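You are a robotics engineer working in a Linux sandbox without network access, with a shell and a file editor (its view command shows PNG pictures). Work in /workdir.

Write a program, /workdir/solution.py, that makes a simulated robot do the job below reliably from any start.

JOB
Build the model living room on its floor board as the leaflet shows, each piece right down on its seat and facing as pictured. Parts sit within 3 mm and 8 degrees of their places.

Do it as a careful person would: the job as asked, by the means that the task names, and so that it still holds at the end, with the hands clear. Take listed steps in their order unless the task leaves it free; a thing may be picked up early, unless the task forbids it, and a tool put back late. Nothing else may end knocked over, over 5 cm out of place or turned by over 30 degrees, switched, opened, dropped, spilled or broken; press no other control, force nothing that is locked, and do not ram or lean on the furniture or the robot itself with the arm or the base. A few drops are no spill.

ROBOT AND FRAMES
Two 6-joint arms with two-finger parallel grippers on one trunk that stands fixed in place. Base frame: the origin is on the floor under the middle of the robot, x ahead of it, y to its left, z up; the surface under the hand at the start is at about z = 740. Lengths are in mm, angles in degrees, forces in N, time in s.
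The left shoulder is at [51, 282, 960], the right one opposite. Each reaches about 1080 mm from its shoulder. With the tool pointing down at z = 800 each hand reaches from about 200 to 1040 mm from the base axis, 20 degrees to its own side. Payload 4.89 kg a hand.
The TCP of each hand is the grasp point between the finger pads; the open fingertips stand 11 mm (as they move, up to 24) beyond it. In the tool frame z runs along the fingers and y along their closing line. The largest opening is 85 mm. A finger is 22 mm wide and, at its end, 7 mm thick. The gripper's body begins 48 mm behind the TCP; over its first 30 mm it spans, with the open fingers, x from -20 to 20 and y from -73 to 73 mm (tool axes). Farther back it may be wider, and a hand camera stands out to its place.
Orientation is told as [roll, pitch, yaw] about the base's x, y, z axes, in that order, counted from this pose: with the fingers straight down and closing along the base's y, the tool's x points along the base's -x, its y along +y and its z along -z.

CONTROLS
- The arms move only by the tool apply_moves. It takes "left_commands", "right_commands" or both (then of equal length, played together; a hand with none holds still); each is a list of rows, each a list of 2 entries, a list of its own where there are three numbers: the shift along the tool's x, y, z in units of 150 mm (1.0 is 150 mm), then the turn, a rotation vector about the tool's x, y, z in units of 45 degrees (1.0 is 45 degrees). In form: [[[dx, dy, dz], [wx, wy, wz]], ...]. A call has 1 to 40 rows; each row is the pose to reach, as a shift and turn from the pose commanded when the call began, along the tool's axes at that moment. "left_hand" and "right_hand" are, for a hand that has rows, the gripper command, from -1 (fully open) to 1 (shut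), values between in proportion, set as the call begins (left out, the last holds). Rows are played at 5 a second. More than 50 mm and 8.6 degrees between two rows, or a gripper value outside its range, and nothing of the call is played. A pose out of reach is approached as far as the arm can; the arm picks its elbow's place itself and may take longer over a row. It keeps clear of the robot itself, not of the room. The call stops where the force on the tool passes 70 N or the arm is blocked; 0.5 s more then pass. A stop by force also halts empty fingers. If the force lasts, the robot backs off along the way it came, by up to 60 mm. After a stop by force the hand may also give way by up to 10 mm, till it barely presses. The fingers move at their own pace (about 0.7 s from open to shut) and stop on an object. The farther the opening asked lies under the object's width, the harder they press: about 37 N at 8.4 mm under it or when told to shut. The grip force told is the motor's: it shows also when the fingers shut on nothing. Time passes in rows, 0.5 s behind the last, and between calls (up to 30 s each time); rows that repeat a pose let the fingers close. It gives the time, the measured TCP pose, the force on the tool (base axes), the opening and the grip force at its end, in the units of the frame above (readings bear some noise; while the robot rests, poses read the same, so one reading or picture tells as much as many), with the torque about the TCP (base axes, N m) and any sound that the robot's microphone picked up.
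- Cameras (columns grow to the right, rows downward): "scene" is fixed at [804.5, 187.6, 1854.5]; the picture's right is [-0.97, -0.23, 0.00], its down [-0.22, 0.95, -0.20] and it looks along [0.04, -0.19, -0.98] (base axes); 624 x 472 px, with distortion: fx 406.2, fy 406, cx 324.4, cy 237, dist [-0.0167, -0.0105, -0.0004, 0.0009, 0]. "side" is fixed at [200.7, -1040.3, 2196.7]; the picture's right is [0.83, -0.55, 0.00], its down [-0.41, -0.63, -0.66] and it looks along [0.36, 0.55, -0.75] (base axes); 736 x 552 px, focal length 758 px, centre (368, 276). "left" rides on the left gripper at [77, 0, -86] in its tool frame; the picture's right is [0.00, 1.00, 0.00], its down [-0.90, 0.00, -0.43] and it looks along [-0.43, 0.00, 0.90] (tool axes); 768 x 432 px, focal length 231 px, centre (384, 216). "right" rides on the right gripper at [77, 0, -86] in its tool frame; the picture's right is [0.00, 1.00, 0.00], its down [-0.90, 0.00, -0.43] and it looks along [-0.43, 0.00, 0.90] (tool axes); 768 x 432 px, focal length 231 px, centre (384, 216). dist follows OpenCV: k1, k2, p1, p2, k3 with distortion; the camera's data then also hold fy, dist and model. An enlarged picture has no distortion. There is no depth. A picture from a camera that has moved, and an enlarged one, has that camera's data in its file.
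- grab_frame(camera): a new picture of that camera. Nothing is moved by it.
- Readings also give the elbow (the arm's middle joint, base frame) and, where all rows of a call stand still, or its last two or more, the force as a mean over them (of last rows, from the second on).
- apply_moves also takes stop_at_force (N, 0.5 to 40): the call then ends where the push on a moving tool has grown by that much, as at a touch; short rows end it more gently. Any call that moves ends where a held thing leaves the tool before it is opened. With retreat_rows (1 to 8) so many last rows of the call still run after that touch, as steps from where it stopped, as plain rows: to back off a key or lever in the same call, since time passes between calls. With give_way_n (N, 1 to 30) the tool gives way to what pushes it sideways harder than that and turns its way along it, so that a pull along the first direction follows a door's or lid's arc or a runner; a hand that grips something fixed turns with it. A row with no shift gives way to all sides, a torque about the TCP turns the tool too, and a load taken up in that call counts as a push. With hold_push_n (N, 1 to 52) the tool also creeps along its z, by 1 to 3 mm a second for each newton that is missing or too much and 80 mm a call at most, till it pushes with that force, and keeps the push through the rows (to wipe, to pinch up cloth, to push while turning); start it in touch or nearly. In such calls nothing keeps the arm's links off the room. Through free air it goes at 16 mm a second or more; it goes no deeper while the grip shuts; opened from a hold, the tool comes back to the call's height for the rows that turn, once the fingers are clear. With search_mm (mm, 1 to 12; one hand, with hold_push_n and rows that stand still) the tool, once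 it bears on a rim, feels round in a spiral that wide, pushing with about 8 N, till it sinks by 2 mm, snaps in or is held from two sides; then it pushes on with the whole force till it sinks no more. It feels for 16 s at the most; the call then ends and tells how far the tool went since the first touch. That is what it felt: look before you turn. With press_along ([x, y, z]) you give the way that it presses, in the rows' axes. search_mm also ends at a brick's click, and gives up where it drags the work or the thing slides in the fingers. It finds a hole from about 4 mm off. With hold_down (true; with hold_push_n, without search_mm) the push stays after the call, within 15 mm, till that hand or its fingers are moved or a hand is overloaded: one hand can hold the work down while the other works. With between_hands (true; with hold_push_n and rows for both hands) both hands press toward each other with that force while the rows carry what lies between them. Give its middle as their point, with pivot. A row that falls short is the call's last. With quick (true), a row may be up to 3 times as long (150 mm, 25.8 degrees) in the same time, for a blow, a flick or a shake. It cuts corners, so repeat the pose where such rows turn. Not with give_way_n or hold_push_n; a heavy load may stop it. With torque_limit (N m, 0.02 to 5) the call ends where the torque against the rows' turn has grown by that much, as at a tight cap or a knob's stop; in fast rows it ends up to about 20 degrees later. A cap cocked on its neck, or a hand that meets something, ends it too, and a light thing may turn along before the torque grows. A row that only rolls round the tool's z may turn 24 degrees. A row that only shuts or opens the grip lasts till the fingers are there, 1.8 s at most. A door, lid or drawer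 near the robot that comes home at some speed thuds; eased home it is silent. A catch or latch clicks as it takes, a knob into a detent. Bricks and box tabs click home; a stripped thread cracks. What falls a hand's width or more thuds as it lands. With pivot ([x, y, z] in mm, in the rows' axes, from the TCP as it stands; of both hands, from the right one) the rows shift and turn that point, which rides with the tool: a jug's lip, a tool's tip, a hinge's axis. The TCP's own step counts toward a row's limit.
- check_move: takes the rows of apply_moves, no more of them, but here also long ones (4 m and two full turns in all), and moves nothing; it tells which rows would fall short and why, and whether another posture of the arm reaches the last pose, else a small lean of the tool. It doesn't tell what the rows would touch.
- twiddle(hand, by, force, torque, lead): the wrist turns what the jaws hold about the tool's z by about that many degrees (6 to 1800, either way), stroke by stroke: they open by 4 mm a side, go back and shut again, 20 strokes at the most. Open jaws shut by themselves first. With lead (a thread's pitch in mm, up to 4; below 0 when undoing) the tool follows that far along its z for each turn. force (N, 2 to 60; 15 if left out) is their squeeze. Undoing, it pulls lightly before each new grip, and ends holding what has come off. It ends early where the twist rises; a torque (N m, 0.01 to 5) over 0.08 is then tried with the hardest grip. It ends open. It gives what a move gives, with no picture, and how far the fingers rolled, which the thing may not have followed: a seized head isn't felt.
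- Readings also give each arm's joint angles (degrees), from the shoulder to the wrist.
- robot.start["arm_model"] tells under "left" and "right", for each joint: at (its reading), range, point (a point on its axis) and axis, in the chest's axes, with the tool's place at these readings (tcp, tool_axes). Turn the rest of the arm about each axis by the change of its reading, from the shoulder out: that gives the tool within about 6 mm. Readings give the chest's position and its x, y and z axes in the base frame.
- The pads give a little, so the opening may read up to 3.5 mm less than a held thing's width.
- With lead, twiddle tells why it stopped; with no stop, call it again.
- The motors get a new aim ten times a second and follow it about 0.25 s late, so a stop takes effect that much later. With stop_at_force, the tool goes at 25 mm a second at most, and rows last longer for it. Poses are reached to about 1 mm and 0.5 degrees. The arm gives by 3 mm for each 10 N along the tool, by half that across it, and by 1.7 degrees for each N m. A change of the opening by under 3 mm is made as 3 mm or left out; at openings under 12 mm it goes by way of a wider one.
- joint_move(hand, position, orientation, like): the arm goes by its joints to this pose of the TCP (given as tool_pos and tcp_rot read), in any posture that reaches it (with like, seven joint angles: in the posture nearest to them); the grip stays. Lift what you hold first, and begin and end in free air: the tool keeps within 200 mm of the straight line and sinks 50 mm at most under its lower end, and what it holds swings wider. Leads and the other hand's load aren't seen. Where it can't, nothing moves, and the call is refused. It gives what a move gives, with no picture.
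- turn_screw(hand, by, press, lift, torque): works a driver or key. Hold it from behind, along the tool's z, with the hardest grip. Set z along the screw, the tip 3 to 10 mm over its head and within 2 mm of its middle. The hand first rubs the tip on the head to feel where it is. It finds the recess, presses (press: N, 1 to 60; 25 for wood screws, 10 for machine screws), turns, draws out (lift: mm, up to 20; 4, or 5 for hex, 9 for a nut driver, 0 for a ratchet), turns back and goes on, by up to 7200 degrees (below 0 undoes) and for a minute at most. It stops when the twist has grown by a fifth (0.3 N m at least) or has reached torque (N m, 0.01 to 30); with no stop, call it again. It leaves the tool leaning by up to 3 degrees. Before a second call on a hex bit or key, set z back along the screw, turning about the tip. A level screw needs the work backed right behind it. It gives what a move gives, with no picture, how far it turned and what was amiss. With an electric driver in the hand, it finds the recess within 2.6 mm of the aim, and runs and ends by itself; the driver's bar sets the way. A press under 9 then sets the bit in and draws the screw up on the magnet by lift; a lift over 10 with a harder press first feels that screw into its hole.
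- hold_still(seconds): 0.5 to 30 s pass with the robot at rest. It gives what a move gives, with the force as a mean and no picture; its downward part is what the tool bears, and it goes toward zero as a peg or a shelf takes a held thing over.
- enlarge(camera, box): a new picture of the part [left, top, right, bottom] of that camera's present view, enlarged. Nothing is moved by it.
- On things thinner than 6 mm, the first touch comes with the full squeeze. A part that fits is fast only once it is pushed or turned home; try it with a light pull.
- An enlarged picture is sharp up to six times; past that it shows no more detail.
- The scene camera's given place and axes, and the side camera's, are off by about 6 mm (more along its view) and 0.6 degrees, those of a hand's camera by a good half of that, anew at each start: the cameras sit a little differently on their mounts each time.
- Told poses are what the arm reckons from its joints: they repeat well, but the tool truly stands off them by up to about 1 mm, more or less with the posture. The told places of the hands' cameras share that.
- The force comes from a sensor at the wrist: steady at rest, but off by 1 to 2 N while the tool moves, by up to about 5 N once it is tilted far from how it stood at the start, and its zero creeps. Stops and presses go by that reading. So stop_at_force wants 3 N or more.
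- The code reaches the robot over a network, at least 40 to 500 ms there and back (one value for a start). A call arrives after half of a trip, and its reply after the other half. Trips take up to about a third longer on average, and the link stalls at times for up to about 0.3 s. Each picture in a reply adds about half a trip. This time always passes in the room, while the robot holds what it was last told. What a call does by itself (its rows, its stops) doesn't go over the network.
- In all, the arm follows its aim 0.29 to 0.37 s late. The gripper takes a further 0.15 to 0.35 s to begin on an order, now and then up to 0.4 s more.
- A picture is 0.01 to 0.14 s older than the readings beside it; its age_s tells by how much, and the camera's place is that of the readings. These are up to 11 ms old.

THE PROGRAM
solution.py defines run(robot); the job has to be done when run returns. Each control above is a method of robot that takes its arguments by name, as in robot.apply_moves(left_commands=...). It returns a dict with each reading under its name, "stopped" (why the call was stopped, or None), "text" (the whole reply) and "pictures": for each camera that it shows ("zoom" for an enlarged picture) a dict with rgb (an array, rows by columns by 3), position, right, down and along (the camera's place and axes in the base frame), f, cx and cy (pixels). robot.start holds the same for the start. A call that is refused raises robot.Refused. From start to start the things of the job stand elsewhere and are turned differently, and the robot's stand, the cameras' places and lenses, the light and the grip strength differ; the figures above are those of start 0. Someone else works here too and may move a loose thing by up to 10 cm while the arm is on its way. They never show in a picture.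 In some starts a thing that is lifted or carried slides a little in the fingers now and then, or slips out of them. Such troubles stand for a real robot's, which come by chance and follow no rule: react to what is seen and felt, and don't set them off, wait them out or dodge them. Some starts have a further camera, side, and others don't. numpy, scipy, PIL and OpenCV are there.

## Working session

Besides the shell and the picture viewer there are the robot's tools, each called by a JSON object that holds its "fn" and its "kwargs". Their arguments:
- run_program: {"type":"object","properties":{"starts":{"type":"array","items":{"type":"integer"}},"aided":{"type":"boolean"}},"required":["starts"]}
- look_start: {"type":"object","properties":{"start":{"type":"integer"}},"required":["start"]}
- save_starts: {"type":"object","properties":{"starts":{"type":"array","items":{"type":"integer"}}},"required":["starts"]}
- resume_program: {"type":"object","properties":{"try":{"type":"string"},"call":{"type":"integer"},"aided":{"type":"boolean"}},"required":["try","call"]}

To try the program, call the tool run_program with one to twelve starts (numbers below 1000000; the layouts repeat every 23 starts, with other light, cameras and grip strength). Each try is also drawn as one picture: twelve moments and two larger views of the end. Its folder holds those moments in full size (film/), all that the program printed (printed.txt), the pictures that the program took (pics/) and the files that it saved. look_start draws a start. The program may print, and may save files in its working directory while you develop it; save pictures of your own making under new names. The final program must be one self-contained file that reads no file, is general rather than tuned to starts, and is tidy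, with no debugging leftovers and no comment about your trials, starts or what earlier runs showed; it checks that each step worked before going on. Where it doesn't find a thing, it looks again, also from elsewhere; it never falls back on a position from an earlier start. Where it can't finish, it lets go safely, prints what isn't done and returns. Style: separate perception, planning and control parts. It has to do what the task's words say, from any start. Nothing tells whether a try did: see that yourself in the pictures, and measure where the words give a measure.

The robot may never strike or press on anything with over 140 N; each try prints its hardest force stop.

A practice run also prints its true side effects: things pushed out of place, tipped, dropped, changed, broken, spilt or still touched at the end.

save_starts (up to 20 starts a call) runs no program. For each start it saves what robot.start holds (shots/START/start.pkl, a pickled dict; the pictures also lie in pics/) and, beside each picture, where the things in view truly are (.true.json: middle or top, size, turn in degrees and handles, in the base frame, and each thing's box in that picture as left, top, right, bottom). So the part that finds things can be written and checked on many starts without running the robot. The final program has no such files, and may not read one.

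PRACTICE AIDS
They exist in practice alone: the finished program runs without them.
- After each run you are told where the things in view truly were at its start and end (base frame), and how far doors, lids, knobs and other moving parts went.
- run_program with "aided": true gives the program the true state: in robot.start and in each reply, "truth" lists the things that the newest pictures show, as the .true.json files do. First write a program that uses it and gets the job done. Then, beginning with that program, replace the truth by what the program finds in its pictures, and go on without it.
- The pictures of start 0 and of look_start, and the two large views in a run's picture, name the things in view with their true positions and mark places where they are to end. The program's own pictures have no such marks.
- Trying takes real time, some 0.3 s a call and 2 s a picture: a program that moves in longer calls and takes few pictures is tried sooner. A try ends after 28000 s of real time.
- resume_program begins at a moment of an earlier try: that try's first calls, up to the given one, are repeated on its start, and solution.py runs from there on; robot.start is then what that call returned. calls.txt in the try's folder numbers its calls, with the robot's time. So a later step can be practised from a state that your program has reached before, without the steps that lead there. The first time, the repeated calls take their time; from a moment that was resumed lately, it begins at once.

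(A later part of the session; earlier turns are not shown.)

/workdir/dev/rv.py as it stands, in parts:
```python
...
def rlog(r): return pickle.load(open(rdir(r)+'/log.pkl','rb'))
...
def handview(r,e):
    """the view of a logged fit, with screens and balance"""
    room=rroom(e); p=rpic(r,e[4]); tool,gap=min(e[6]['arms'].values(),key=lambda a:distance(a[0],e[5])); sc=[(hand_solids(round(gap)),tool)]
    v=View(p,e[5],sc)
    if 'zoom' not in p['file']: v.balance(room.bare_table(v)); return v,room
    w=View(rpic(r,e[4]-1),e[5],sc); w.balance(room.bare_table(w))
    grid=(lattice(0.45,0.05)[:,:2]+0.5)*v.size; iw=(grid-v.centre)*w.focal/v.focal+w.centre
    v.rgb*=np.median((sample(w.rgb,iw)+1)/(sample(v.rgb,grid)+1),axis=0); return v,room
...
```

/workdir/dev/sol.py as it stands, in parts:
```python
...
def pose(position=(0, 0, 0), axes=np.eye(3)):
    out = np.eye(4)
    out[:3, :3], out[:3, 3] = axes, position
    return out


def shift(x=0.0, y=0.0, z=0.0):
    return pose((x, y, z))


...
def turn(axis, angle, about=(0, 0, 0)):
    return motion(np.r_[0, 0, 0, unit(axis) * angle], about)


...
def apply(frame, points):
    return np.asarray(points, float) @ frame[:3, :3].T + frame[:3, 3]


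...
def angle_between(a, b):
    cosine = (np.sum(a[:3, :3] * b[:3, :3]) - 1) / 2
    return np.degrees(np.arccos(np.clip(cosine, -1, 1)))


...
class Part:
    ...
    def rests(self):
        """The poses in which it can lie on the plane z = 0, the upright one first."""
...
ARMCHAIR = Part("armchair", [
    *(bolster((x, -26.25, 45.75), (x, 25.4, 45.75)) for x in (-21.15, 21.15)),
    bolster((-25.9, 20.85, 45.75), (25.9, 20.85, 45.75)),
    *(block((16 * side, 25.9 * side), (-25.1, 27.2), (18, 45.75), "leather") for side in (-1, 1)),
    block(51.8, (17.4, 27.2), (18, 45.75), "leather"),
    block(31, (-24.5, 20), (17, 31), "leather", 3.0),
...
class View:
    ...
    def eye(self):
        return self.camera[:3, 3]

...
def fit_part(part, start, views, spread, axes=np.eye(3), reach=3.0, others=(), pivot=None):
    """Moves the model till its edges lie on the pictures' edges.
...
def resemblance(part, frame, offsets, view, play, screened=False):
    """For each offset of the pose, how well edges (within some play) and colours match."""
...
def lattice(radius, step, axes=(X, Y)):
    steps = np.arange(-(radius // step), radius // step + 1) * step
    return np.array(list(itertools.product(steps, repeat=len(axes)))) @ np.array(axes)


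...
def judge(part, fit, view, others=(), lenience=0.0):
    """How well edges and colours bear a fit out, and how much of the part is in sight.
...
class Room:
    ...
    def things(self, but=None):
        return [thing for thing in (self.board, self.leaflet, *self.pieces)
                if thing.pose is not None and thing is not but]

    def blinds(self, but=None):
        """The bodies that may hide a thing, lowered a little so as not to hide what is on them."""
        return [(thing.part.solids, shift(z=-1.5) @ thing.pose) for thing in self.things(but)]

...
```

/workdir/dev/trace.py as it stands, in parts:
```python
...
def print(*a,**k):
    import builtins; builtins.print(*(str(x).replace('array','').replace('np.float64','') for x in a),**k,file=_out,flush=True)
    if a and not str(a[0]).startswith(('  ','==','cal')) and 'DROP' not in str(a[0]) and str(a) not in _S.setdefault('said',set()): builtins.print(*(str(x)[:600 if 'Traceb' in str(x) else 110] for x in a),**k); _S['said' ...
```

```bash
cd /workdir && cat src/p7_job.py; cat ed.py build.py; cat dev/trace.py dev/drop.py; ls dev
```

```text
# ======================================================================================
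# The job
# ======================================================================================

ATTEMPTS, MOVES_PER_ATTEMPT = 6, 5


def clear_away(worker, piece):
    """Puts a piece that is in the way somewhere else on the table."""
    if piece is None:
        raise Setback("there is no way to grip it")
    worker.inspect(piece, piece.pose, *worker.look_at(piece, piece.pose))
    move = clearing_move(piece, worker.room)
    if move is None:
        raise Setback(f"the {piece.part.name} is in the way and can't be gripped")
    arm = worker.use(move.hand)
    worker.pick_up(arm, piece, move)
    worker.set_down(arm, move)


def piece_for(seat, room):
    """Of the loose pieces that fit a seat, the one that is nearest and has given least trouble."""
    pieces = [piece for piece in room.loose() if piece.part is seat.part]
    if not pieces:
        raise Setback("it isn't to be seen")
    return min(pieces, key=lambda piece: distance(piece.pose, room.seat_pose(seat))
               * 4 ** (piece.attempts // 2))


def attempt(worker, seat, number):
    """Tries to bring a piece onto a seat, by way of the table if it needs another grip."""
    room, place, piece = worker.room, worker.room.seat_pose(seat), piece_for(seat, worker.room)
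    piece.attempts += 1
    for count in range(MOVES_PER_ATTEMPT):
        views, lost = worker.look_at(piece, piece.pose), room.lost()
        if worker.check_seated(piece, seat, *views):
            return
        front_known = worker.inspect(piece, piece.pose, *views) or count > 1
        if room.lost() != lost and number < ATTEMPTS // 2:
            raise Setback("something near it has been moved")
        if front_known and upright(piece.pose):
            move, to_seat = plan(piece, place, room)
        else:
            move, to_seat = clearing_move(piece, room), False
        haul = None if move else righting_haul(piece, room)
        if haul:
            (worker.drag if len(haul.holds) == 1 else worker.lift_by_the_ends)(piece, haul)
        elif move is None:
            clear_away(worker, in_the_way(piece, place if to_seat else piece.pose, room))
        else:
            arm = worker.use(move.hand)
            worker.pick_up(arm, piece, move)
            if not to_seat:
                worker.set_down(arm, move)
            elif worker.mount(arm, move, seat):
                return
        if piece.pose is None:
            raise Setback("it has been moved")


def regroup(worker, setbacks):
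    """After a setback: frees the hands and looks where everything is now."""
    for _ in range(3):
        try:
            worker.recover()
            return worker.survey()
        except setbacks as setback:
            print(f"While clearing the hands: {setback}")


def is_open(room, seat):
    """Whether a seat is free and what carries it is in place."""
    carriers = [BOARD] + [piece.part for piece in room.pieces if piece.seat is not None]
    return room.on_seat(seat) is None and seat.on in carriers


def build(worker, setbacks):
    """Goes through the steps; a seat that gives trouble is left till the others of its step are done."""
    for step, numbers in itertools.product(STEPS, np.split(np.arange(ATTEMPTS), 2)):
        for seat, number in itertools.product(step, numbers):
            try:
                if is_open(worker.room, seat):
                    attempt(worker, seat, number)
            except setbacks as setback:
                print(f"{seat.part.name}: {setback}")
                regroup(worker, setbacks)


def run(robot):
    worker, setbacks = Worker(robot), (Setback, robot.Refused)
    try:
        worker.get_bearings()
        for _ in range(2):
            build(worker, setbacks)
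            regroup(worker, setbacks)
            if all(piece.seat is not None for piece in worker.room.pieces):
                break
    except setbacks as setback:
        print(f"Giving up: {setback}")
    with contextlib.suppress(*setbacks):
        worker.free_hands()
    missing = [piece.part.name for piece in worker.room.pieces if piece.seat is None]
    print(f"Not in place: {', '.join(missing)}." if missing else "The model is built.")
def sub(f,*pairs):
    f=f if '/' in f else __import__('glob').glob(f'/workdir/src/{f}*.py')[0]; s=open(f).read()
    for a,b in zip(pairs[::2],pairs[1::2]):
        assert s.count(a)==1,(f,s.count(a),a); s=s.replace(a,b)
    open(f,'w').write(s)
def redef(f,name,new):
    """replace a def/class (Class.method allowed) by new text"""
    import ast
    f=__import__('glob').glob(f'/workdir/src/{f}*.py')[0]; s=open(f).read(); body=ast.parse(s).body
    for n in name.split('.'): node=[x for x in body if getattr(x,'name',0)==n][0]; body=node.body
    L=s.split('\n'); a=min([node.lineno]+[d.lineno for d in node.decorator_list])-1; b=node.end_lineno
    if not new.strip():
        while b<len(L)-1 and not L[b].strip(): b+=1
    L[a:b]=new.strip('\n').split('\n') if new.strip() else []; open(f,'w').write('\n'.join(L))
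import glob,sys
def text(): return ''.join(open(f).read() for f in sorted(glob.glob('/workdir/src/p*.py')))
if __name__=='__main__':
    t=text(); open('/workdir/dev/sol.py','w').write(t)
    if len(sys.argv)>1:
        open('/workdir/solution.py','w').write(t+''.join('\n'+open(f).read() for f in sys.argv[1:] if f!='final'))
# ---- development tracing ----
import pickle as _pk, time as _tm, traceback as _tb
np.set_printoptions(precision=1,suppress=True,linewidth=200,floatmode='fixed')
_S={'n':0,'calls':0,'log':[],'w':None,'truth':{},'last':None}
def _rel(A,B):
    return np.r_[(B-A)[:3,3],turn_between(A,B)]
def _loc(A,B):
    D=inverse(A)@B; return np.r_[D[:3,3],turn_between(np.eye(4),D)]
class _Robot:
    def __init__(s,r): s.r=r; s.start=r.start; s.Refused=r.Refused
    def __getattr__(s,k):
        def call(**kw):
            _S['calls']+=1; rep=getattr(s.r,k)(**kw)
            for p in rep.get('pictures',{}).values(): _S['n']+=1; p['n']=_S['n']
            if rep.get('stopped'): print('   stop:',rep['stopped'][:110]) if 'as much as was asked' not in rep['stopped'] else 0
            if k not in('enlarge','grab_frame'):
                _S['last']=rep
                for l in rep['text'].split('\n'):
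                    if any(w in l.lower() for w in('sound','heard','short','thud','click','search','felt')): print('   text:',l[:200])
            _S['log'].append(('call',k,kw,{a:b for a,b in rep.items() if a!='pictures'}))
            return rep
        return call
_vi=View.__init__
def _vinit(s,picture,camera,screens=()): _vi(s,picture,camera,screens); s.n=picture.get('n',_S['n'])
View.__init__=_vinit
def _note(kind,part,F,view,**kw):
    w=_S['w']; _S['log'].append(('fit',kind,part.name,F,view.n,view.camera.copy(),dict(kw,things=[(t.part.name,t.pose) for t in w.room.things()],arms={h:(a.tool,a.gap) for h,a in w.arms.items()})))
def _wrap(owner,name,after=None,before=None):
    f=owner[name] if isinstance(owner,dict) else getattr(owner,name)
    def g(*a,**k):
        if before: before(*a,**k)
        r=f(*a,**k)
        if after: after(r,*a,**k)
        return r
    owner.__setitem__(name,g) if isinstance(owner,dict) else setattr(owner,name,g)
_G=globals()
def _plan(r,piece,seat,room,*a,**k):
    m,fin=r; p=piece
    if m is None: return print('   no plan',piece.pose[:3,3],piece.pose[2,:3])
    a,b=solve_arm(m.hand,m.take),solve_arm(m.hand,m.target@m.grasp); tip=apply(m.grasp,fingertip(m.width)*Z)
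    print(f'   plan {p.pose[:2,3]} {"" if fin else "VIA "+str(m.target[:2,3])} {m.hand[0]} w{m.width:.0f} o{m.opening:.0f}/{m.release:.0f} tilt{np.degrees(np.arccos(np.clip(-m.grasp[2,2],-1,1))):.0f} tip{tip} skew{angle_between(m.take,p.pose@m.grasp):.0f} lean{np.degrees(np.arccos(min(1,m.target[2,2]))):.0f} sl{a.slack:.0f}/{b.slack:.0f} c{m.cost:.1f}')
_wrap(_G,'plan',lambda *a:(_plan(*a),_S.pop('inplan')),lambda *a:_S.__setitem__('inplan',1))
_wrap(_G,'clearing_move',lambda r,piece,room:_S.get('inplan') or _plan((r,False),piece,None,room) or r and print('     from',piece.pose[2,:3],'to',r.target[2,:3]))
_wrap(_G,'righting_haul',lambda r,piece,room:print('   haul',piece.middle,heading(piece.pose[:3,0]).round(),r and (list(r.holds),apply(r.path[-1],piece.part.middle),heading(r.path[-1][:3,0]).round(),len(r.path))))
def _tum(r,part,guess,points,views,*a):
    for v in views: _note('tumbled',part,r.pose,v,guess=guess)
    print(f'   tumbled p{views[0].n} {part.name} q{r.quality:.2f} sh{r.share:.2f}',apply(r.pose,part.middle),r.pose[2,:3],'lead',apply(guess,part.middle))
_wrap(_G,'find_tumbled',_tum)
def _rw(r,part,s,views,others):
    if len(part.twins)>1 and (not r[1] or not upright(r[0].pose) or r[0] is not s): print('   way',r[1],r[0].pose[2,:3],f'q{r[0].quality:.2f} turned {angle_between(s.pose,r[0].pose):.0f}',[[m and round(float(m),2) for m in (f(part,r[0].pose@t,views[0],others) for f in (front_match,socket_match))] for t in part.twins] if part.marks else '')
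_wrap(_G,'right_way_round',_rw)
_wrap(Worker,'both',lambda r,w,*a,**k:print('   both',r and r[:30],*[(a.tool[:3,3],a.force) for a in w.arms.values()]))
_wrap(_G,'attempt',before=lambda w,seat,n:_S.__setitem__('begun',1) or _pk.dump(_S['log'],open('log.pkl','wb')) or print(f'== {seat.part.name} #{n} call {_S["calls"]} t {_S["last"]["time_s"]:.0f} real {_tm.time()-_S["t0"]:.0f}'))
def _near(r,part,guess,view,*a,**k):
    _note('near',part,r.pose,view,guess=guess); print(f'   near p{view.n} {part.name} q{r.quality:.2f} sh{r.share:.2f}',_rel(guess,r.pose)[[0,1,5]])
_wrap(_G,'find_near',_near)
def _held(r,part,guess,pinch,view,*a,**k):
    _note('held',part,r.pose,view,guess=guess,pinch=pinch); print(f'   held p{view.n} s{r.support:.2f} len{r.seen:.0f}',_loc(pinch,r.pose@inverse(guess)@pinch),'gap',[(a.gap,round(a.squeeze)) for a in _S['w'].arms.values() if a.load])
_wrap(_G,'find_held',_held)
for _f in('fit_part','refit'): _wrap(_G,_f,lambda r,*a,**k:_S.__setitem__('fit',r))
def _bc(r,room,view): _S['bc']=r; _S['bcn']=view.n; _note('board',BOARD,_S['fit'].pose,view); print(f'   board s{_S["fit"].support:.2f} len{_S["fit"].seen:.0f}',_rel(room.board.pose,r@room.board.pose)[:3])
_wrap(_G,'board_correction',_bc)
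_wrap(Worker,'lower',lambda r,w,arm,target,*a,**k:print(f'   lower {r:.1f} off',_rel(target,arm.tool@arm.load.pose),'F',arm.force))
_wrap(Worker,'feel_for_seat',lambda r,w,arm,target,*a,**k:print(f'   FEEL {r:.1f} off',_rel(target,arm.tool@arm.load.pose),'F',arm.force))
def _cs(r,w,piece,seat,wide,close):
    if _S.pop('bcn',None)!=wide.n: return
    f=_S['fit']; _note('seat',piece.part,f.pose,close); F=_S['bc']@f.pose; print(f'   SEATED {r} p{close.n} s{f.support:.2f} len{f.seen:.0f}',_rel(nearest_like(piece.part,w.room.seat_pose(seat),F),F))
_wrap(Worker,'check_seated',_cs)
def _cal(r,e,shots): _S['log'].append(('cal',(e.mount_error,e.arm_error))); print('cal',[round(float(s[2].support),2) for s in shots],*[_loc(np.eye(4),e.mount_error[h]) for h in HANDS],e.arm_error['left'],_loc(np.eye(4),e.room.board.pose),f'pads {_S["fit"].support:.2f}')
_wrap(Eyes,'calibrate',_cal)
def _search(r,part,rests,view,*a,**k):
    if r: _note('search',part,r[0].pose,view)
    if not r or r[0].quality<SURE or _S.get('begun'): print(f'   search p{view.n} {part.name} x{len(rests)}',*(f'q{s.quality:.2f} {s.pose[:3,3]} {s.pose[2,:3]}' for s in r[:2]))
_wrap(_G,'search',_search)
_wrap(Worker,'__init__',lambda r,w,robot:_S.__setitem__('w',w))
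_run=run
def run(robot):
    _S['t0']=_tm.time()
    try: _run(_Robot(robot))
    except Exception: print(_tb.format_exc())
    print('end calls',_S['calls'],'pics',_S['n'],'t',_S['last']['time_s'],'real',round(_tm.time()-_S['t0']),'cpu',round(_tm.process_time()))
    _pk.dump(_S['log'],open('log.pkl','wb'))
_out=open('trace.txt','w')
def print(*a,**k):
    import builtins; builtins.print(*(str(x).replace('array','').replace('np.float64','') for x in a),**k,file=_out,flush=True)
    if a and not str(a[0]).startswith(('  ','==','cal')) and 'DROP' not in str(a[0]) and str(a) not in _S.setdefault('said',set()): builtins.print(*(str(x)[:600 if 'Traceb' in str(x) else 110] for x in a),**k); _S['said'].add(str(a))
_go=Worker.go; SEARCHES=1; _SHARE=0.5
def _dropping(w,arm,goal,gap=None):
    if 'rng' not in _S: _S['rng']=np.random.default_rng(int(abs(w.robot.start['left_tool_pos'][0])*10)+int(w.robot.start['pictures']['left']['rgb'].sum())%1000)
    rng=_S['rng']
    if not arm.load or getattr(arm.load.piece,'dropped',0): return _go(w,arm,goal,gap)
    arm.load.piece.dropped=1
    if rng.random()>_SHARE: return _go(w,arm,goal,gap)
    path=route(arm.hand,arm.tool,goal,arm.gap,arm.load,Terrain(w.room,arm.load.piece)); k=rng.integers(1,len(path)+1); path+=path[-1:]*4
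    arm.follow(path[:k]); arm.follow(path[k:k+3],min(arm.gap+10,85)); print('   DROP at',(arm.tool@arm.load.pose)[:3,3])
    raise Setback('DROP')
Worker.go=_dropping
b2.py
ba.py
brief.sh
c1.py
cal0.py
calls.py
d1.py
d2.py
d3.py
dims.py
drop.py
dv.py
face.py
fall.py
g1.py
kin.py
leaf.pkl
leaf.py
lint.py
mk.py
odd.py
pl.py
r1.py
reg.py
regs.py
resume.py
rv.py
s1.py
seats.py
sec.sh
slips.py
sol.py
t1.py
t2.py
t3.py
t4.py
top.py
trace.py
v1.py
v2.py
```

```bash
cd /workdir/dev && cat rv.py && cat sec.sh && sh sec.sh 16_37 "armchair" 3 | cut -c1-220 | head -70
```

```text
from dv import *
import glob,json
def rdir(r): return '/workdir/runs/%03d_start%s'%(int(r.split('_')[0]),r.split('_')[1])
def rlog(r): return pickle.load(open(rdir(r)+'/log.pkl','rb'))
@functools.cache
def rfiles(r):
    base=next((e[1] for e in rlog(r)[:3] if e[0]=='base'),0); num=lambda g:int(g.split('/')[-1].split('_')[0])
    return sorted((g for g in glob.glob(f'{rdir(r)}/pics/*.png') if num(g)>base),key=num)
def rpic(r,n):
    f=rfiles(r)[n-1]; j=json.load(open(f[:-4]+'.json'))
    j['rgb']=np.array(Image.open(f).convert('RGB')); j['file']=f; return j
def rview(r,n,log=None):
    log=log or rlog(r); es=[e for e in log if e[0]=='fit' and e[4]==n]; p=rpic(r,n)
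    return View(p,es[-1][5] if es else told_pose(p)),es
ALL=dict(PARTS,**{'floor board':BOARD,'leaflet':LEAFLET})
def rroom(e):
    room=Room(); L=list(e[6]['things'])
    for t in [room.board,room.leaflet]+room.pieces:
        for i,(n,F) in enumerate(L):
            if n==t.part.name: t.pose=L.pop(i)[1]; break
    return room
if __name__=='__main__':
    ims=[]; crop='-c' in sys.argv; raw='-r' in sys.argv; logs={}
    for a in sys.argv[1:]:
        if a[0]=='-': continue
        if ':' in a: r,a=a.split(':')
        if r not in logs: logs[r]=rlog(r)
        v,es=rview(r,int(a),logs[r]); es=[e for e in es if e[1]!='board'] or es
        ims.append(overlay(v,[] if raw else [(ALL[e[2]],e[3]) for e in es[-1:]],crop=crop and not raw and bool(es),sp=2.5))
    n=len(ims); cols=1 if n==1 else 2 if n<5 else 3; w={1:1000,2:640,3:480}[cols]
    sheet(ims,cols,w,w*9//16)
def overview(r,n=1,L=None):
    L=L or rlog(r); whole=rpic(r,n); tiles=[]
    for k in range(n+1,n+14):
        p=rpic(r,k)
        if 'zoom' not in p['file'] or np.linalg.norm(np.subtract(p['position'],whole['position']))>1: break
        tiles.append(p)
    es=[e for e in L if e[0]=='fit' and e[1] in('search','near') and e[2]!='floor board' and np.linalg.norm(e[5][:3,3]-whole['position'])<80 and e[4]>=n]
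    v=View(mosaic(whole,tiles,2.5),told_pose(whole)); room=rroom(es[0]); v.balance((Room() if n==1 else room).bare_table(v)); v.camera=es[0][5]
    return v,room
def handview(r,e):
    """the view of a logged fit, with screens and balance"""
    room=rroom(e); p=rpic(r,e[4]); tool,gap=min(e[6]['arms'].values(),key=lambda a:distance(a[0],e[5])); sc=[(hand_solids(round(gap)),tool)]
    v=View(p,e[5],sc)
    if 'zoom' not in p['file']: v.balance(room.bare_table(v)); return v,room
    w=View(rpic(r,e[4]-1),e[5],sc); w.balance(room.bare_table(w))
    grid=(lattice(0.45,0.05)[:,:2]+0.5)*v.size; iw=(grid-v.centre)*w.focal/v.focal+w.centre
    v.rgb*=np.median((sample(w.rgb,iw)+1)/(sample(v.rgb,grid)+1),axis=0); return v,room
def piece_of(room,e,F): return min((t for t in room.things() if t.part.name==e[2]),key=lambda t:distance(t.pose,F))
#!/bin/bash
# sec.sh run_start pattern [count]: sections of a trace
f=$(printf "/workdir/runs/%03d_start%s/trace.txt" ${1%_*} ${1#*_})
awk -v p="$2" -v n=${3:-1} '/^==/{on=($0~p); if(on)k++; if(k>n)exit} on' $f | cut -c1-150
== armchair #0 call 639 t 1472 real 1736
   near p346 armchair q0.76 sh1.00 [0.1 0.1 0.3]
   near p346 armchair q0.62 sh1.00 [-1.4  0.7 -0.0]
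   near p346 armchair q0.56 sh1.00 [-0.4 -0.1 -0.1]
   near p346 armchair q0.53 sh1.00 [-0.9 -1.2  0.3]
   plan [ 651.2 -362.1]  r w56 o74/67 tilt0 tip[ 0.0  3.0 35.2] skew0 lean0 sl329/106 c1.9
   near p348 armchair q0.77 sh1.00 [0.4 0.1 0.2]
   held p349 s0.76 len537 [-0.0 -0.0  0.9  0.0 -0.2  0.4] gap [(55.6, 44)]
   DROP at [ 669.5 -351.3  855.6]
armchair: DROP
   search p359 armchair x6 q0.83 [ 647.9 -365.0  792.9] [-0.0  0.0 -1.0] q0.74 [ 647.8 -365.1  740.3] [0.0 0.0 1.0]
   tumbled p360 armchair q0.65 sh1.00 [ 648.1 -363.7  765.3] [-1.0 -0.0 -0.0] lead [ 648.6 -364.7  766.6]
   near p364 armchair q0.81 sh1.00 [-1.4 -0.3 -0.4]
   near p364 armchair q0.80 sh1.00 [-1.0 -0.5 -0.6]
   near p364 armchair q0.66 sh1.00 [ 0.1  0.0 -0.1]
   near p364 armchair q0.65 sh1.00 [-1.0 -0.4 -0.2]
   way True [-1.0 -0.1 -0.1] q0.81 turned 0 
== armchair #1 call 672 t 1553 real 1839
   near p366 armchair q0.81 sh1.00 [-0.5  0.2 -0.3]
   near p366 armchair q0.77 sh1.00 [-0.6 -0.4 -0.4]
   near p366 armchair q0.63 sh1.00 [ 0.0 -0.0 -0.6]
   near p366 armchair q0.64 sh1.00 [-0.6 -0.3 -0.1]
   way True [-1.0 -0.1 -0.1] q0.81 turned 0 
   plan [ 657.4 -387.6] VIA [ 655.3 -374.3] r w54 o72/65 tilt55 tip[10.5  0.5 12.0] skew0 lean0 sl383/84 c3.6
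     from [-1.0 -0.1 -0.1] to [0.0 0.0 1.0]
   near p368 armchair q0.57 sh1.00 [ 2.9 -1.3  1.5]
armchair: the fingers didn't shut on it
   search p378 armchair x6 q0.79 [ 635.5 -341.6  766.0] [-1.0  0.0  0.0] q0.73 [ 636.5 -341.1  766.0] [1.0 0.0 0.0]
   tumbled p379 armchair q0.62 sh1.00 [ 647.4 -364.9  765.9] [-1.0 -0.0 -0.0] lead [ 647.3 -365.1  767.3]
   near p383 armchair q0.73 sh1.00 [-1.5  0.1 -0.0]
   near p383 armchair q0.72 sh1.00 [-1.5 -0.6 -1.6]
   near p383 armchair q0.63 sh1.00 [1.1 0.1 0.6]
   near p383 armchair q0.59 sh1.00 [-0.2 -0.4  0.1]
   way True [-1.0 -0.1 -0.0] q0.73 turned 0 
== armchair #2 call 702 t 1623 real 1912
   near p385 armchair q0.75 sh1.00 [-0.5 -0.3 -0.8]
   near p385 armchair q0.78 sh1.00 [-0.9 -0.6 -0.8]
   near p385 armchair q0.59 sh1.00 [-0.4  0.1 -0.7]
   near p385 armchair q0.62 sh1.00 [-0.4 -0.3  0.1]
   way True [-0.1  1.0 -0.1] q0.78 turned 89 
   plan [ 655.6 -389.6] VIA [ 654.7 -374.7] r w56 o74/67 tilt50 tip[-0.0 -7.5 38.2] skew0 lean0 sl387/128 c2.2
     from [-0.1  1.0 -0.1] to [0.0 0.0 1.0]
   near p387 armchair q0.40 sh1.00 [ 5.4 -1.5  3.1]
armchair: it has been moved
   search p397 armchair x6 q0.79 [ 635.5 -341.6  766.0] [-1.0  0.0  0.0] q0.73 [ 636.5 -341.1  766.0] [1.0 0.0 0.0]
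   tumbled p398 armchair q0.65 sh1.00 [ 647.4 -365.0  765.9] [-1.0 -0.0 -0.0] lead [ 647.3 -365.1  767.3]
   near p402 armchair q0.73 sh1.00 [-1.8  0.3 -0.5]
   near p402 armchair q0.73 sh1.00 [-1.0 -0.6 -0.7]
   near p402 armchair q0.64 sh1.00 [-0.3  0.1 -0.3]
   near p402 armchair q0.60 sh1.00 [-0.1 -0.4  0.5]
   way True [-0.1  1.0 -0.1] q0.73 turned 88 
```

```bash
cd /workdir/dev && python3 rv.py -r 16_37:360 361 362 364 366 368 && ls -la ../tmp/a.png
```

```text
-rw-r--r-- 1 agent agent 1060153 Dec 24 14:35 ../tmp/a.png
```

View /workdir/tmp/a.png

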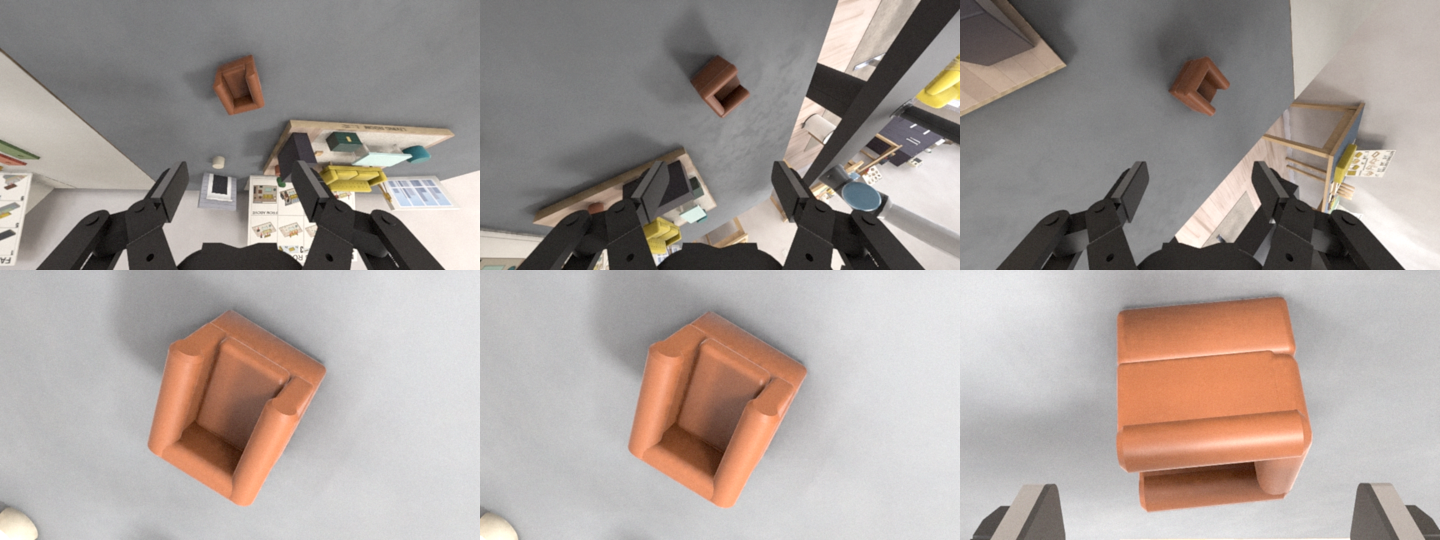

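```bash
cd /workdir/dev && cat > a1.py <<'E'
from rv import *
import time
np.set_printoptions(precision=2,suppress=True,linewidth=200)
r='16_37'; L=rlog(r)
es=[e for e in L if e[0]=='fit' and e[1]=='tumbled' and e[4] in (360,361,362)]
vs=[handview(r,e) for e in es]; room=vs[0][1]; views=[v for v,_ in vs]
part=ARMCHAIR; mid=apply(es[0][3],part.middle); others=room.blinds()
for rest in part.rests():
    best=[]
    for a in range(0,360,10):
        F=pose((mid[0],mid[1],740))@turn(Z,a)@rest
        offs=lattice(6,2)
        sc=np.prod([0.03+resemblance(part,F,offs,v,2) for v in views],0)
        best.append((sc.max(),a,pose(offs[sc.argmax()])@F))
    best.sort(key=lambda b:-b[0])
    for s,a,F in best[:2]:
        fit=fit_part(part,F,views,(3,3,3,5,5,5),others=others)
        q=np.mean([judge(part,fit,v,others,0.5).quality for v in views])
        print(rest[2,:3],a,round(s,4),'sup',round(fit.support,2),'seen',round(fit.seen),'q',round(q,2),fit.pose[2,:3],apply(fit.pose,part.middle))
E
python3 a1.py
```

```text
[0. 0. 1.] 290 0.2507 sup 0.78 seen 1523 q 0.71 [0.   0.01 1.  ] [ 648.92 -363.91  765.47]
[0. 0. 1.] 300 0.1529 sup 0.78 seen 1529 q 0.71 [0.   0.01 1.  ] [ 648.91 -363.91  765.48]
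[1.   0.   0.05] 200 0.1984 sup 0.68 seen 1074 q 0.62 [1.   0.03 0.01] [ 649.17 -364.39  764.59]
[1.   0.   0.05] 110 0.1677 sup 0.66 seen 1048 q 0.61 [ 1.   -0.01  0.01] [ 648.18 -364.72  765.61]
[-1.    0.    0.05] 110 0.1817 sup 0.71 seen 1072 q 0.65 [-1.   -0.01 -0.04] [ 648.11 -363.7   765.38]
[-1.    0.    0.05] 20 0.1799 sup 0.74 seen 1002 q 0.67 [-1.   -0.03  0.02] [ 648.73 -364.14  764.63]
[ 0.   -1.    0.01] 110 0.1365 sup 0.66 seen 1381 q 0.61 [-0.03 -1.   -0.  ] [ 648.49 -364.35  764.38]
[ 0.   -1.    0.01] 20 0.1201 sup 0.54 seen 1416 q 0.49 [ 0.01 -1.   -0.04] [ 648.94 -363.27  765.88]
[0. 1. 0.] 200 0.2488 sup 0.67 seen 960 q 0.62 [-0.    1.   -0.04] [ 648.81 -363.38  766.19]
[0. 1. 0.] 110 0.2399 sup 0.71 seen 957 q 0.64 [-0.01  1.    0.  ] [ 649.09 -364.23  765.24]
[-0.  0. -1.] 20 0.1815 sup 0.65 seen 1017 q 0.59 [ 0.01 -0.05 -1.  ] [ 648.76 -363.93  764.64]
[-0.  0. -1.] 290 0.1701 sup 0.64 seen 995 q 0.57 [-0.06  0.01 -1.  ] [ 649.06 -364.48  765.77]
```

```bash
cd /workdir/dev && cat > a2.py <<'E'
from rv import *
import time,os
np.set_printoptions(precision=2,suppress=True,linewidth=200)
part=ARMCHAIR
tw=[pose(part.middle,R)@pose(-part.middle) for R in Rotation.create_group('O').as_matrix()]
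tw.sort(key=lambda T:angle_between(np.eye(4),T))
for d in sorted(glob.glob('/workdir/runs/01[0-6]_*')):
    r='%d_%s'%(int(d.split('/')[-1][:3]),d.split('start')[1])
    try: L=rlog(r)
    except Exception as x: continue
    seen=set()
    for e in L:
        if e[0]=='fit' and e[1]=='near' and e[2]=='armchair' and e[4] not in seen and e[5][2,3]<1400:
            seen.add(e[4])
            if len(seen)>1 and r!='16_37': continue
            try: v,room=handview(r,e)
            except Exception as x: print(r,x); continue
            others=[(t.part.solids,shift(z=-1.5)@t.pose) for t in room.things() if t.part is not part]
            t=time.time()
            fits=[fit_part(part,e[3]@T,[v],(2,2,1,2,2,4),others=others) for T in tw]
            sc=np.array([(f.support-0.45)*f.seen for f in fits]); o=np.argsort(-sc)
            print(r,e[4],'was',e[3][2,:3],*[f'| {k} {sc[k]:.0f} s{fits[k].support:.2f} {fits[k].pose[2,:3].round()}' for k in o[:3]],round(time.time()-t,1))
E
python3 a2.py 2>&1 | cut -c1-190
```

```text
10_2 142 was [0. 0. 1.] | 0 217 s0.82 [-0. -0.  1.] | 10 97 s0.79 [0. 1. 0.] | 18 96 s0.80 [0. 1. 0.] 0.7
11_24 173 was [0. 0. 1.] | 0 229 s0.88 [0. 0. 1.] | 18 127 s0.89 [-0.  1.  0.] | 21 107 s0.82 [-1. -0.  0.] 0.7
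11_26 451 was [-0. -0.  1.] | 0 216 s0.82 [-0. -0.  1.] | 21 116 s0.79 [-1. -0. -0.] | 20 109 s0.83 [ 1. -0. -0.] 0.7
11_29 199 was [0. 0. 1.] | 0 213 s0.84 [-0. -0.  1.] | 18 104 s0.82 [-0.  1.  0.] | 21 101 s0.81 [-1. -0. -0.] 0.7
11_32 173 was [0. 0. 1.] | 0 227 s0.86 [ 0. -0.  1.] | 18 123 s0.87 [-0.  1.  0.] | 4 103 s0.66 [-0.  0.  1.] 0.7
11_40 233 was [-0.  0.  1.] | 0 238 s0.86 [-0. -0.  1.] | 17 120 s0.70 [ 0. -0.  1.] | 20 109 s0.84 [ 1. -0. -0.] 0.7
11_44 152 was [0. 0. 1.] | 0 259 s0.89 [0. 0. 1.] | 17 134 s0.74 [-0. -0.  1.] | 21 117 s0.85 [-1. -0. -0.] 0.7
12_27 169 was [ 0. -0.  1.] | 0 195 s0.80 [-0. -0.  1.] | 17 110 s0.70 [ 0. -0.  1.] | 18 98 s0.79 [0. 1. 0.] 0.7
12_31 161 was [ 0. -0.  1.] | 0 235 s0.87 [-0. -0.  1.] | 17 108 s0.69 [-0. -0.  1.] | 18 104 s0.82 [0. 1. 0.] 0.7
12_35 176 was [-0. -0.  1.] | 0 207 s0.81 [-0. -0.  1.] | 21 121 s0.81 [-1. -0. -0.] | 18 104 s0.81 [0. 1. 0.] 0.7
12_47 188 was [0. 0. 1.] | 0 216 s0.85 [-0.  0.  1.] | 18 110 s0.83 [-0.  1.  0.] | 17 105 s0.71 [ 0. -0.  1.] 0.7
12_49 165 was [-0. -0.  1.] | 0 226 s0.83 [-0. -0.  1.] | 3 137 s0.73 [-0. -0.  1.] | 22 130 s0.81 [-0.  0. -1.] 0.7
12_67 22 was [0. 0. 1.] | 0 262 s0.89 [ 0. -0.  1.] | 19 147 s0.72 [-0. -1. -0.] | 23 137 s0.85 [-0.  0. -1.] 0.7
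16_28 274 was [0. 0. 1.] | 0 270 s0.91 [-0. -0.  1.] | 3 137 s0.73 [-0. -0.  1.] | 17 125 s0.71 [ 0. -0.  1.] 0.7
16_30 20 was [0. 0. 1.] | 17 211 s0.83 [-0. -0.  1.] | 4 129 s0.71 [-0. -0.  1.] | 1 112 s0.84 [0. 1. 0.] 0.8
16_33 361 was [0. 0. 1.] | 0 229 s0.85 [-0. -0.  1.] | 18 95 s0.79 [-0.  1.  0.] | 17 92 s0.67 [ 0. -0.  1.] 0.7
16_34 343 was [0. 0. 1.] | 0 260 s0.90 [ 0. -0.  1.] | 17 131 s0.74 [-0. -0.  1.] | 20 130 s0.84 [ 1. -0. -0.] 0.7
16_36 287 was [0. 0. 1.] | 0 185 s0.79 [-0. -0.  1.] | 18 123 s0.89 [0. 1. 0.] | 23 98 s0.80 [-0.  0. -1.] 0.7
16_37 346 was [0. 0. 1.] | 0 177 s0.77 [-0. -0.  1.] | 18 118 s0.87 [ 0.  1. -0.] | 11 101 s0.80 [-1.  0.  0.] 0.6
16_37 348 was [0. 0. 1.] | 0 207 s0.80 [ 0. -0.  1.] | 20 113 s0.85 [ 1. -0. -0.] | 16 108 s0.71 [-0.  0. -1.] 0.7
16_37 364 was [-1.   -0.06 -0.05] | 21 187 s0.77 [0. 0. 1.] | 0 141 s0.87 [-1. -0. -0.] | 17 113 s0.71 [ 1.  0. -0.] 0.7
16_37 366 was [-0.99 -0.09 -0.06] | 21 185 s0.76 [0. 0. 1.] | 0 128 s0.84 [-1. -0. -0.] | 12 110 s0.80 [ 0.  0. -1.] 0.8
16_37 368 was [-1.   -0.01 -0.05] | 21 130 s0.85 [0. 0. 1.] | 18 107 s0.83 [ 1.  0. -0.] | 16 105 s0.83 [ 1. -0. -0.] 0.7
16_37 383 was [-1.   -0.07 -0.05] | 21 200 s0.79 [ 0. -0.  1.] | 5 107 s0.68 [ 0. -0.  1.] | 0 104 s0.77 [-1. -0. -0.] 0.7
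16_37 385 was [-0.99 -0.1  -0.06] | 21 215 s0.81 [0. 0. 1.] | 5 120 s0.70 [ 0. -0.  1.] | 0 110 s0.78 [-1. -0. -0.] 0.7
16_37 387 was [-0.02  1.   -0.07] | 11 128 s0.88 [0. 0. 1.] | 1 80 s0.75 [-0. -0. -1.] | 23 78 s0.74 [-1.  0.  0.] 0.7
16_37 402 was [-1.   -0.07 -0.05] | 21 194 s0.78 [0. 0. 1.] | 0 120 s0.81 [-1. -0. -0.] | 5 116 s0.70 [ 0. -0.  1.] 0.7
16_37 404 was [-0.12  0.99 -0.08] | 11 207 s0.80 [0. 0. 1.] | 19 107 s0.79 [ 0.  0. -1.] | 14 102 s0.67 [-0. -0.  1.] 0.7
16_37 406 was [-0.04  1.   -0.08] | 18 80 s0.76 [ 0. -0.  1.] | 22 74 s0.72 [1. 0. 0.] | 23 68 s0.69 [-1. -0.  0.] 0.7
16_37 421 was [-0.07  1.   -0.03] | 11 206 s0.80 [0. 0. 1.] | 0 110 s0.82 [-0.  1. -0.] | 22 105 s0.82 [ 1. -0. -0.] 0.7
16_37 423 was [-0.99 -0.11 -0.06] | 21 215 s0.81 [0. 0. 1.] | 5 110 s0.68 [-0. -0.  1.] | 12 104 s0.78 [ 0.  0. -1.] 0.7
16_37 425 was [-1.   -0.01 -0.05] | 21 197 s0.82 [0. 0. 1.] | 15 112 s0.84 [-1.  0. -0.] | 16 108 s0.82 [ 1. -0.  0.] 0.7
16_37 430 was [0. 0. 1.] | 21 143 s0.82 [-1.  0.  0.] | 16 108 s0.83 [-0. -0. -1.] | 15 100 s0.81 [ 0.  0. -1.] 0.6
16_37 445 was [-0.  1.  0.] | 23 129 s0.78 [-1.  0.  0.] | 8 110 s0.84 [ 0.  0. -1.] | 9 108 s0.83 [-0. -0. -1.] 0.7
16_37 447 was [1.   0.01 0.01] | 16 131 s0.79 [-1.  0.  0.] | 5 112 s0.85 [ 0.  0. -1.] | 21 106 s0.82 [-0. -0. -1.] 0.7
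16_37 449 was [ 1.    0.06 -0.01] | 16 135 s0.92 [-1.  0.  0.] | 15 131 s0.90 [ 1. -0.  0.] | 21 113 s0.86 [ 0. -0. -1.] 0.7
16_37 454 was [0. 0. 1.] | 15 139 s0.94 [-0. -0. -1.] | 16 128 s0.90 [ 0. -0. -1.] | 21 116 s0.86 [-1.  0. -0.] 0.6
16_37 469 was [-0.  0. -1.] | 17 136 s0.93 [-0. -0. -1.] | 0 124 s0.89 [ 0. -0. -1.] | 20 114 s0.85 [-1.  0. -0.] 0.7
16_37 537 was [-0.  0. -1.] | 17 141 s0.95 [-0. -0. -1.] | 0 127 s0.90 [ 0. -0. -1.] | 20 112 s0.84 [-1.  0. -0.] 0.6
16_37 539 was [ 0. -0. -1.] | 0 138 s0.92 [-0. -0. -1.] | 17 132 s0.90 [ 0.  0. -1.] | 9 129 s0.89 [ 1. -0. -0.] 0.7
16_37 555 was [ 0.   -1.    0.01] | 0 183 s0.89 [-0. -1.  0.] | 4 98 s0.79 [ 1. -0.  0.] | 21 96 s0.80 [-0.  1.  0.] 0.6
16_37 557 was [ 0.   -1.    0.01] | 0 176 s0.87 [ 0. -1.  0.] | 4 103 s0.81 [1. 0. 0.] | 21 93 s0.79 [-0.  1.  0.] 0.6
16_37 559 was [ 0.   -1.    0.01] | 0 209 s0.84 [-0. -1. -0.] | 21 119 s0.86 [ 0.  1. -0.] | 20 117 s0.86 [-0.  1. -0.] 0.7
16_37 564 was [0. 0. 1.] | 0 249 s0.87 [0. 0. 1.] | 19 135 s0.70 [-0. -1. -0.] | 21 113 s0.84 [-1. -0. -0.] 0.7
16_37 566 was [0. 0. 1.] | 0 214 s0.82 [0. 0. 1.] | 21 90 s0.78 [-1. -0. -0.] | 19 90 s0.62 [-0. -1. -0.] 0.7
```

```bash
cd /workdir && grep -h -A4 "   haul" runs/01[3-6]*/trace.txt | grep -E "haul|both" | cut -c1-200; cat dev/t2.py dev/fall.py dev/pl.py | head -120
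```

```text
   haul [1084.8  272.3  750.0] -88.0 (['left'], array([685.5, 284.8, 750.0]), np.float64(-110.0), 51)
   haul [681.6 284.9 750.0] -110.0 (['left', 'right'], array([685.5, 284.8, 797.5]), np.float64(-110.0), 28)
   both stopped in row 2 (right hand): (array([735.0, 395.8, 767.4]), array([3.9, 1.3, 0.6])) (array([652.9, 166.1, 767.7]), array([-1.9,  0.3, -0.5]))
   both None (array([709.8, 405.5, 810.9]), array([ 2.5, 10.7,  3.9])) (array([628.2, 176.9, 809.4]), array([ -4.1, -12.2,  -1.8]))
   both None (array([712.7, 410.6, 809.6]), array([-2.0, -2.5,  4.4])) (array([624.9, 170.3, 811.0]), array([ 0.0, -0.3, -1.8]))
   haul [982.0 252.1 761.0] -85.0 None
   haul [888.2 -32.0 792.3] 90.0 None
   haul [888.5 -29.2 792.3] 90.0 None
   haul [888.1 -29.2 792.3] 90.0 None
   haul [888.2 -28.5 792.3] 90.0 None
   haul [888.0 -28.3 792.3] 90.0 None
   haul [888.1 -28.5 792.3] 90.0 None
   haul [888.0 -28.6 792.3] 90.0 None
   haul [888.1 -28.2 792.3] 90.0 None
   haul [888.1 -28.5 792.3] 90.0 None
   haul [ 634.1 -158.6  725.5] 85.0 None
   haul [ 634.1 -158.6  725.5] 85.0 None
   haul [ 634.3 -158.3  725.5] 85.0 None
   haul [ 634.0 -158.4  725.5] 85.0 None
   haul [ 634.0 -158.5  725.5] 85.0 None
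   haul [ 634.1 -158.5  725.5] 85.0 None
   haul [ 633.9 -158.5  725.5] 85.0 None
   haul [ 634.0 -158.5  725.5] 85.0 None
   haul [ 634.0 -158.4  725.5] 85.0 None
   haul [ 633.9 -158.3  725.5] 85.0 None
   haul [ 634.2 -158.4  725.5] 85.0 None
   haul [908.5 271.3 749.8] -96.0 (['left', 'right'], ([644.8, 105.9, 797.1]), (-96.0), 36)
   both stopped in row 2 (right hand): (([909.0, 393.1, 768.5]), ([ 1.0,  0.7, -1.4])) (([883.5, 151.7, 767.6]), ([1.3, 1.3, 0.0]))
   both None (([667.9, 152.0, 809.4]), ([-0.5,  0.2, -2.3])) (([656.9,  55.9, 808.8]), ([-1.7, -1.5,  6.8]))
   haul [832.5 222.7 749.8] -92.0 (['left'], ([644.8, 245.9, 749.8]), (-110.0), 25)
   haul [646.9 246.4 749.8] -109.0 (['left', 'right'], ([644.8, 245.9, 797.1]), (-109.0), 28)
   both stopped in row 2 (right hand): (([675.1, 365.3, 767.9]), ([ 2.0,  0.2, -2.1])) (([594.4, 136.4, 766.6]), ([0.7, 1.4, 0.3]))
   both None (([702.1, 353.8, 810.6]), ([ 2.5, 10.4, -0.2])) (([620.9, 126.4, 810.0]), ([ -4.8, -12.9,   6.5]))
   both None (([703.0, 361.5, 808.6]), ([-1.8, -0.3, -1.7])) (([618.9, 119.8, 810.2]), ([-1.1, -1.5,  7.0]))
   haul [1115.6 -648.7  756.7] 167.0 None
   haul [1115.6 -648.7  756.7] 167.0 None
   haul [1115.8 -648.5  756.7] 167.0 None
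   haul [1115.6 -648.7  756.7] 167.0 None
   haul [1115.7 -648.8  756.7] 167.0 None
   haul [ 924.5 -184.4  772.8] 165.0 None
   haul [ 924.3 -184.4  772.8] 165.0 None
   haul [ 924.3 -184.5  772.8] 165.0 None
   haul [ 924.6 -184.3  772.8] 165.0 None
   haul [ 924.3 -184.6  772.8] 165.0 None
   haul [ 924.5 -184.3  772.8] 165.0 None
   haul [1115.7 -648.6  756.7] 167.0 None
   haul [1115.7 -648.7  756.7] 167.0 None
   haul [1115.6 -648.9  756.7] 167.0 None
   haul [1115.8 -648.8  756.7] 167.0 None
   haul [1115.7 -648.7  756.7] 167.0 None
   haul [1115.7 -648.7  756.7] 167.0 None
   haul [ 955.6 -390.8  751.9] 134.0 None
from pl import *
def built(s=2,leave=()):
    r=room_of(s)
    for seat in sum(STEPS,[]):
        p=next(p for p in r.pieces if p.part is seat.part and p.seat is None)
        if p.part not in leave: p.pose=r.seat_pose(seat); p.seat=seat
    return r
if __name__=='__main__':
  for part in WALLS:
    r=built(2,[part]); p=next(p for p in r.pieces if p.part is part); T=Terrain(r,p)
    for rest in [x for x in part.rests() if abs(x[2,1])>.9][:1]:
        print(part.name,rest[2,:3])
        for x,y in itertools.product((590,650),(0,100,200,300)):
            out=''
            for a in range(0,360,10):
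                p.pose=shift(x,y,740)@turn(Z,a)@rest
                out+='#' if two_handed_haul(p,p.pose,stood_up(p.pose,(x,y,740)),X,T) else '.'
            print(x,y,out)
from pl import *
names=sys.argv[1:]
for seat in {s.part:s for s in sum(STEPS,[])}.values():
    part=seat.part
    if names and not any(n in part.name for n in names): continue
    for rest in part.rests()[1:]:
        out=f'{part.name} up{rest[2,:3].round(1)} h{apply(rest,part.balance)[2]:.0f}:'; t=time.time()
        for yaw in (20,110,200,290):
            r=room_of(2)
            for q in r.pieces: q.pose=None
            p=next(q for q in r.pieces if q.part is part); p.pose=shift(880,280,740)@turn(Z,yaw)@rest; seq=''
            for k in range(4):
                m=clearing_move(p,r)
                if m is None: seq+='X'; break
                seq+=f'w{m.width:.0f}c{m.cost:.0f} '; p.pose=m.target
                if upright(p.pose): break
            out+=' | '+seq.strip()
        print(out,f'{time.time()-t:.0f}s',flush=True)
from dv import *
def room_of(s):
    r=Room(); r.leaflet.pose,sh,r.board.pose=pickle.load(open('/workdir/dev/leaf.pkl','rb'))[s%23]; T=tposes(s)+[(LAMP_SHADE,sh)]
    for p in r.pieces:
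        for i,(q,F) in enumerate(T):
            if q is p.part: p.pose=T.pop(i)[1]; break
    return r
def desc(m,p):
    a,b=solve_arm(m.hand,m.take),solve_arm(m.hand,m.target@m.grasp); tip=apply(m.grasp,fingertip(m.width)*Z)
    return f'{m.hand[0]} w{m.width:.0f} o{m.opening:.0f}/{m.release:.0f} tilt{np.degrees(np.arccos(-m.grasp[2,2])):.0f} tip{tip.round(1)} skew{angle_between(m.take,p.pose@m.grasp):.0f} lean{np.degrees(np.arccos(min(1,m.target[2,2]))):.0f} sl{a.slack:.0f}/{b.slack:.0f} j6 {a.joints[5]:.0f}/{b.joints[5]:.0f} c{m.cost:.1f}'+(f' pull{distance(m.take,m.tipping[-1][0]):.0f} span{m.tipping[0][1]:.0f} n{len(m.tipping)}' if m.tipping else '')
if __name__=='__main__':
  V='-v' in sys.argv
  if V:
    for p in PARTS.values(): t=time.time(); print(p.name,len(grasps(p,False).costs),len(p.rests()),len(p.cloud),round(time.time()-t,1),end='; ')
  for s in [int(a) for a in sys.argv[1:] if a!='-v']:
    r=room_of(s); t0=time.time(); out=''
    for seat in sum(STEPS,[]):
        p=min((p for p in r.pieces if p.part is seat.part and p.seat is None and p.pose is not None),key=lambda p:distance(p.pose,r.seat_pose(seat)),default=None)
        if p is None:
            p=next(p for p in r.pieces if p.part is seat.part and p.seat is None); p.pose=r.seat_pose(seat); p.seat=seat; continue
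        for k in range(5):
            t=time.time(); m,fin=plan(p,r.seat_pose(seat),r)
            if m is None:
                b=in_the_way(p,r.seat_pose(seat) if fin else p.pose,r); m=b and clearing_move(b,r)
                if not m: out+=f'\n  {p.part.name} NO PLAN {fin} {p.pose[:2,3]} {b and b.part.name}'; break
                out+=f'\n  {p.part.name} CLEAR {b.part.name} {m.target[:2,3].round()} {desc(m,b)} {time.time()-t:.0f}s'; b.pose=m.target; continue
            ro=route(m.hand,drawn_in(m.hand,shift(z=HOVER)@m.take,1),gate(m.hand,m.target@m.grasp,m.width,Load(p,inverse(m.grasp),m.width),Terrain(r,p)),m.width,Load(p,inverse(m.grasp),m.width),Terrain(r,p))
            if V or not fin or ro is None or (m.cost>5 and p.part not in WALLS): out+=f'\n  {p.part.name} {"" if fin else m.target[:2,3].round()} {desc(m,p)} rows {ro and len(ro)} {time.time()-t:.0f}s'
            p.pose=m.target
            if fin: break
        p.pose=r.seat_pose(seat); p.seat=seat
    print('start',s,f'{time.time()-t0:.0f}s',out,flush=True)
```

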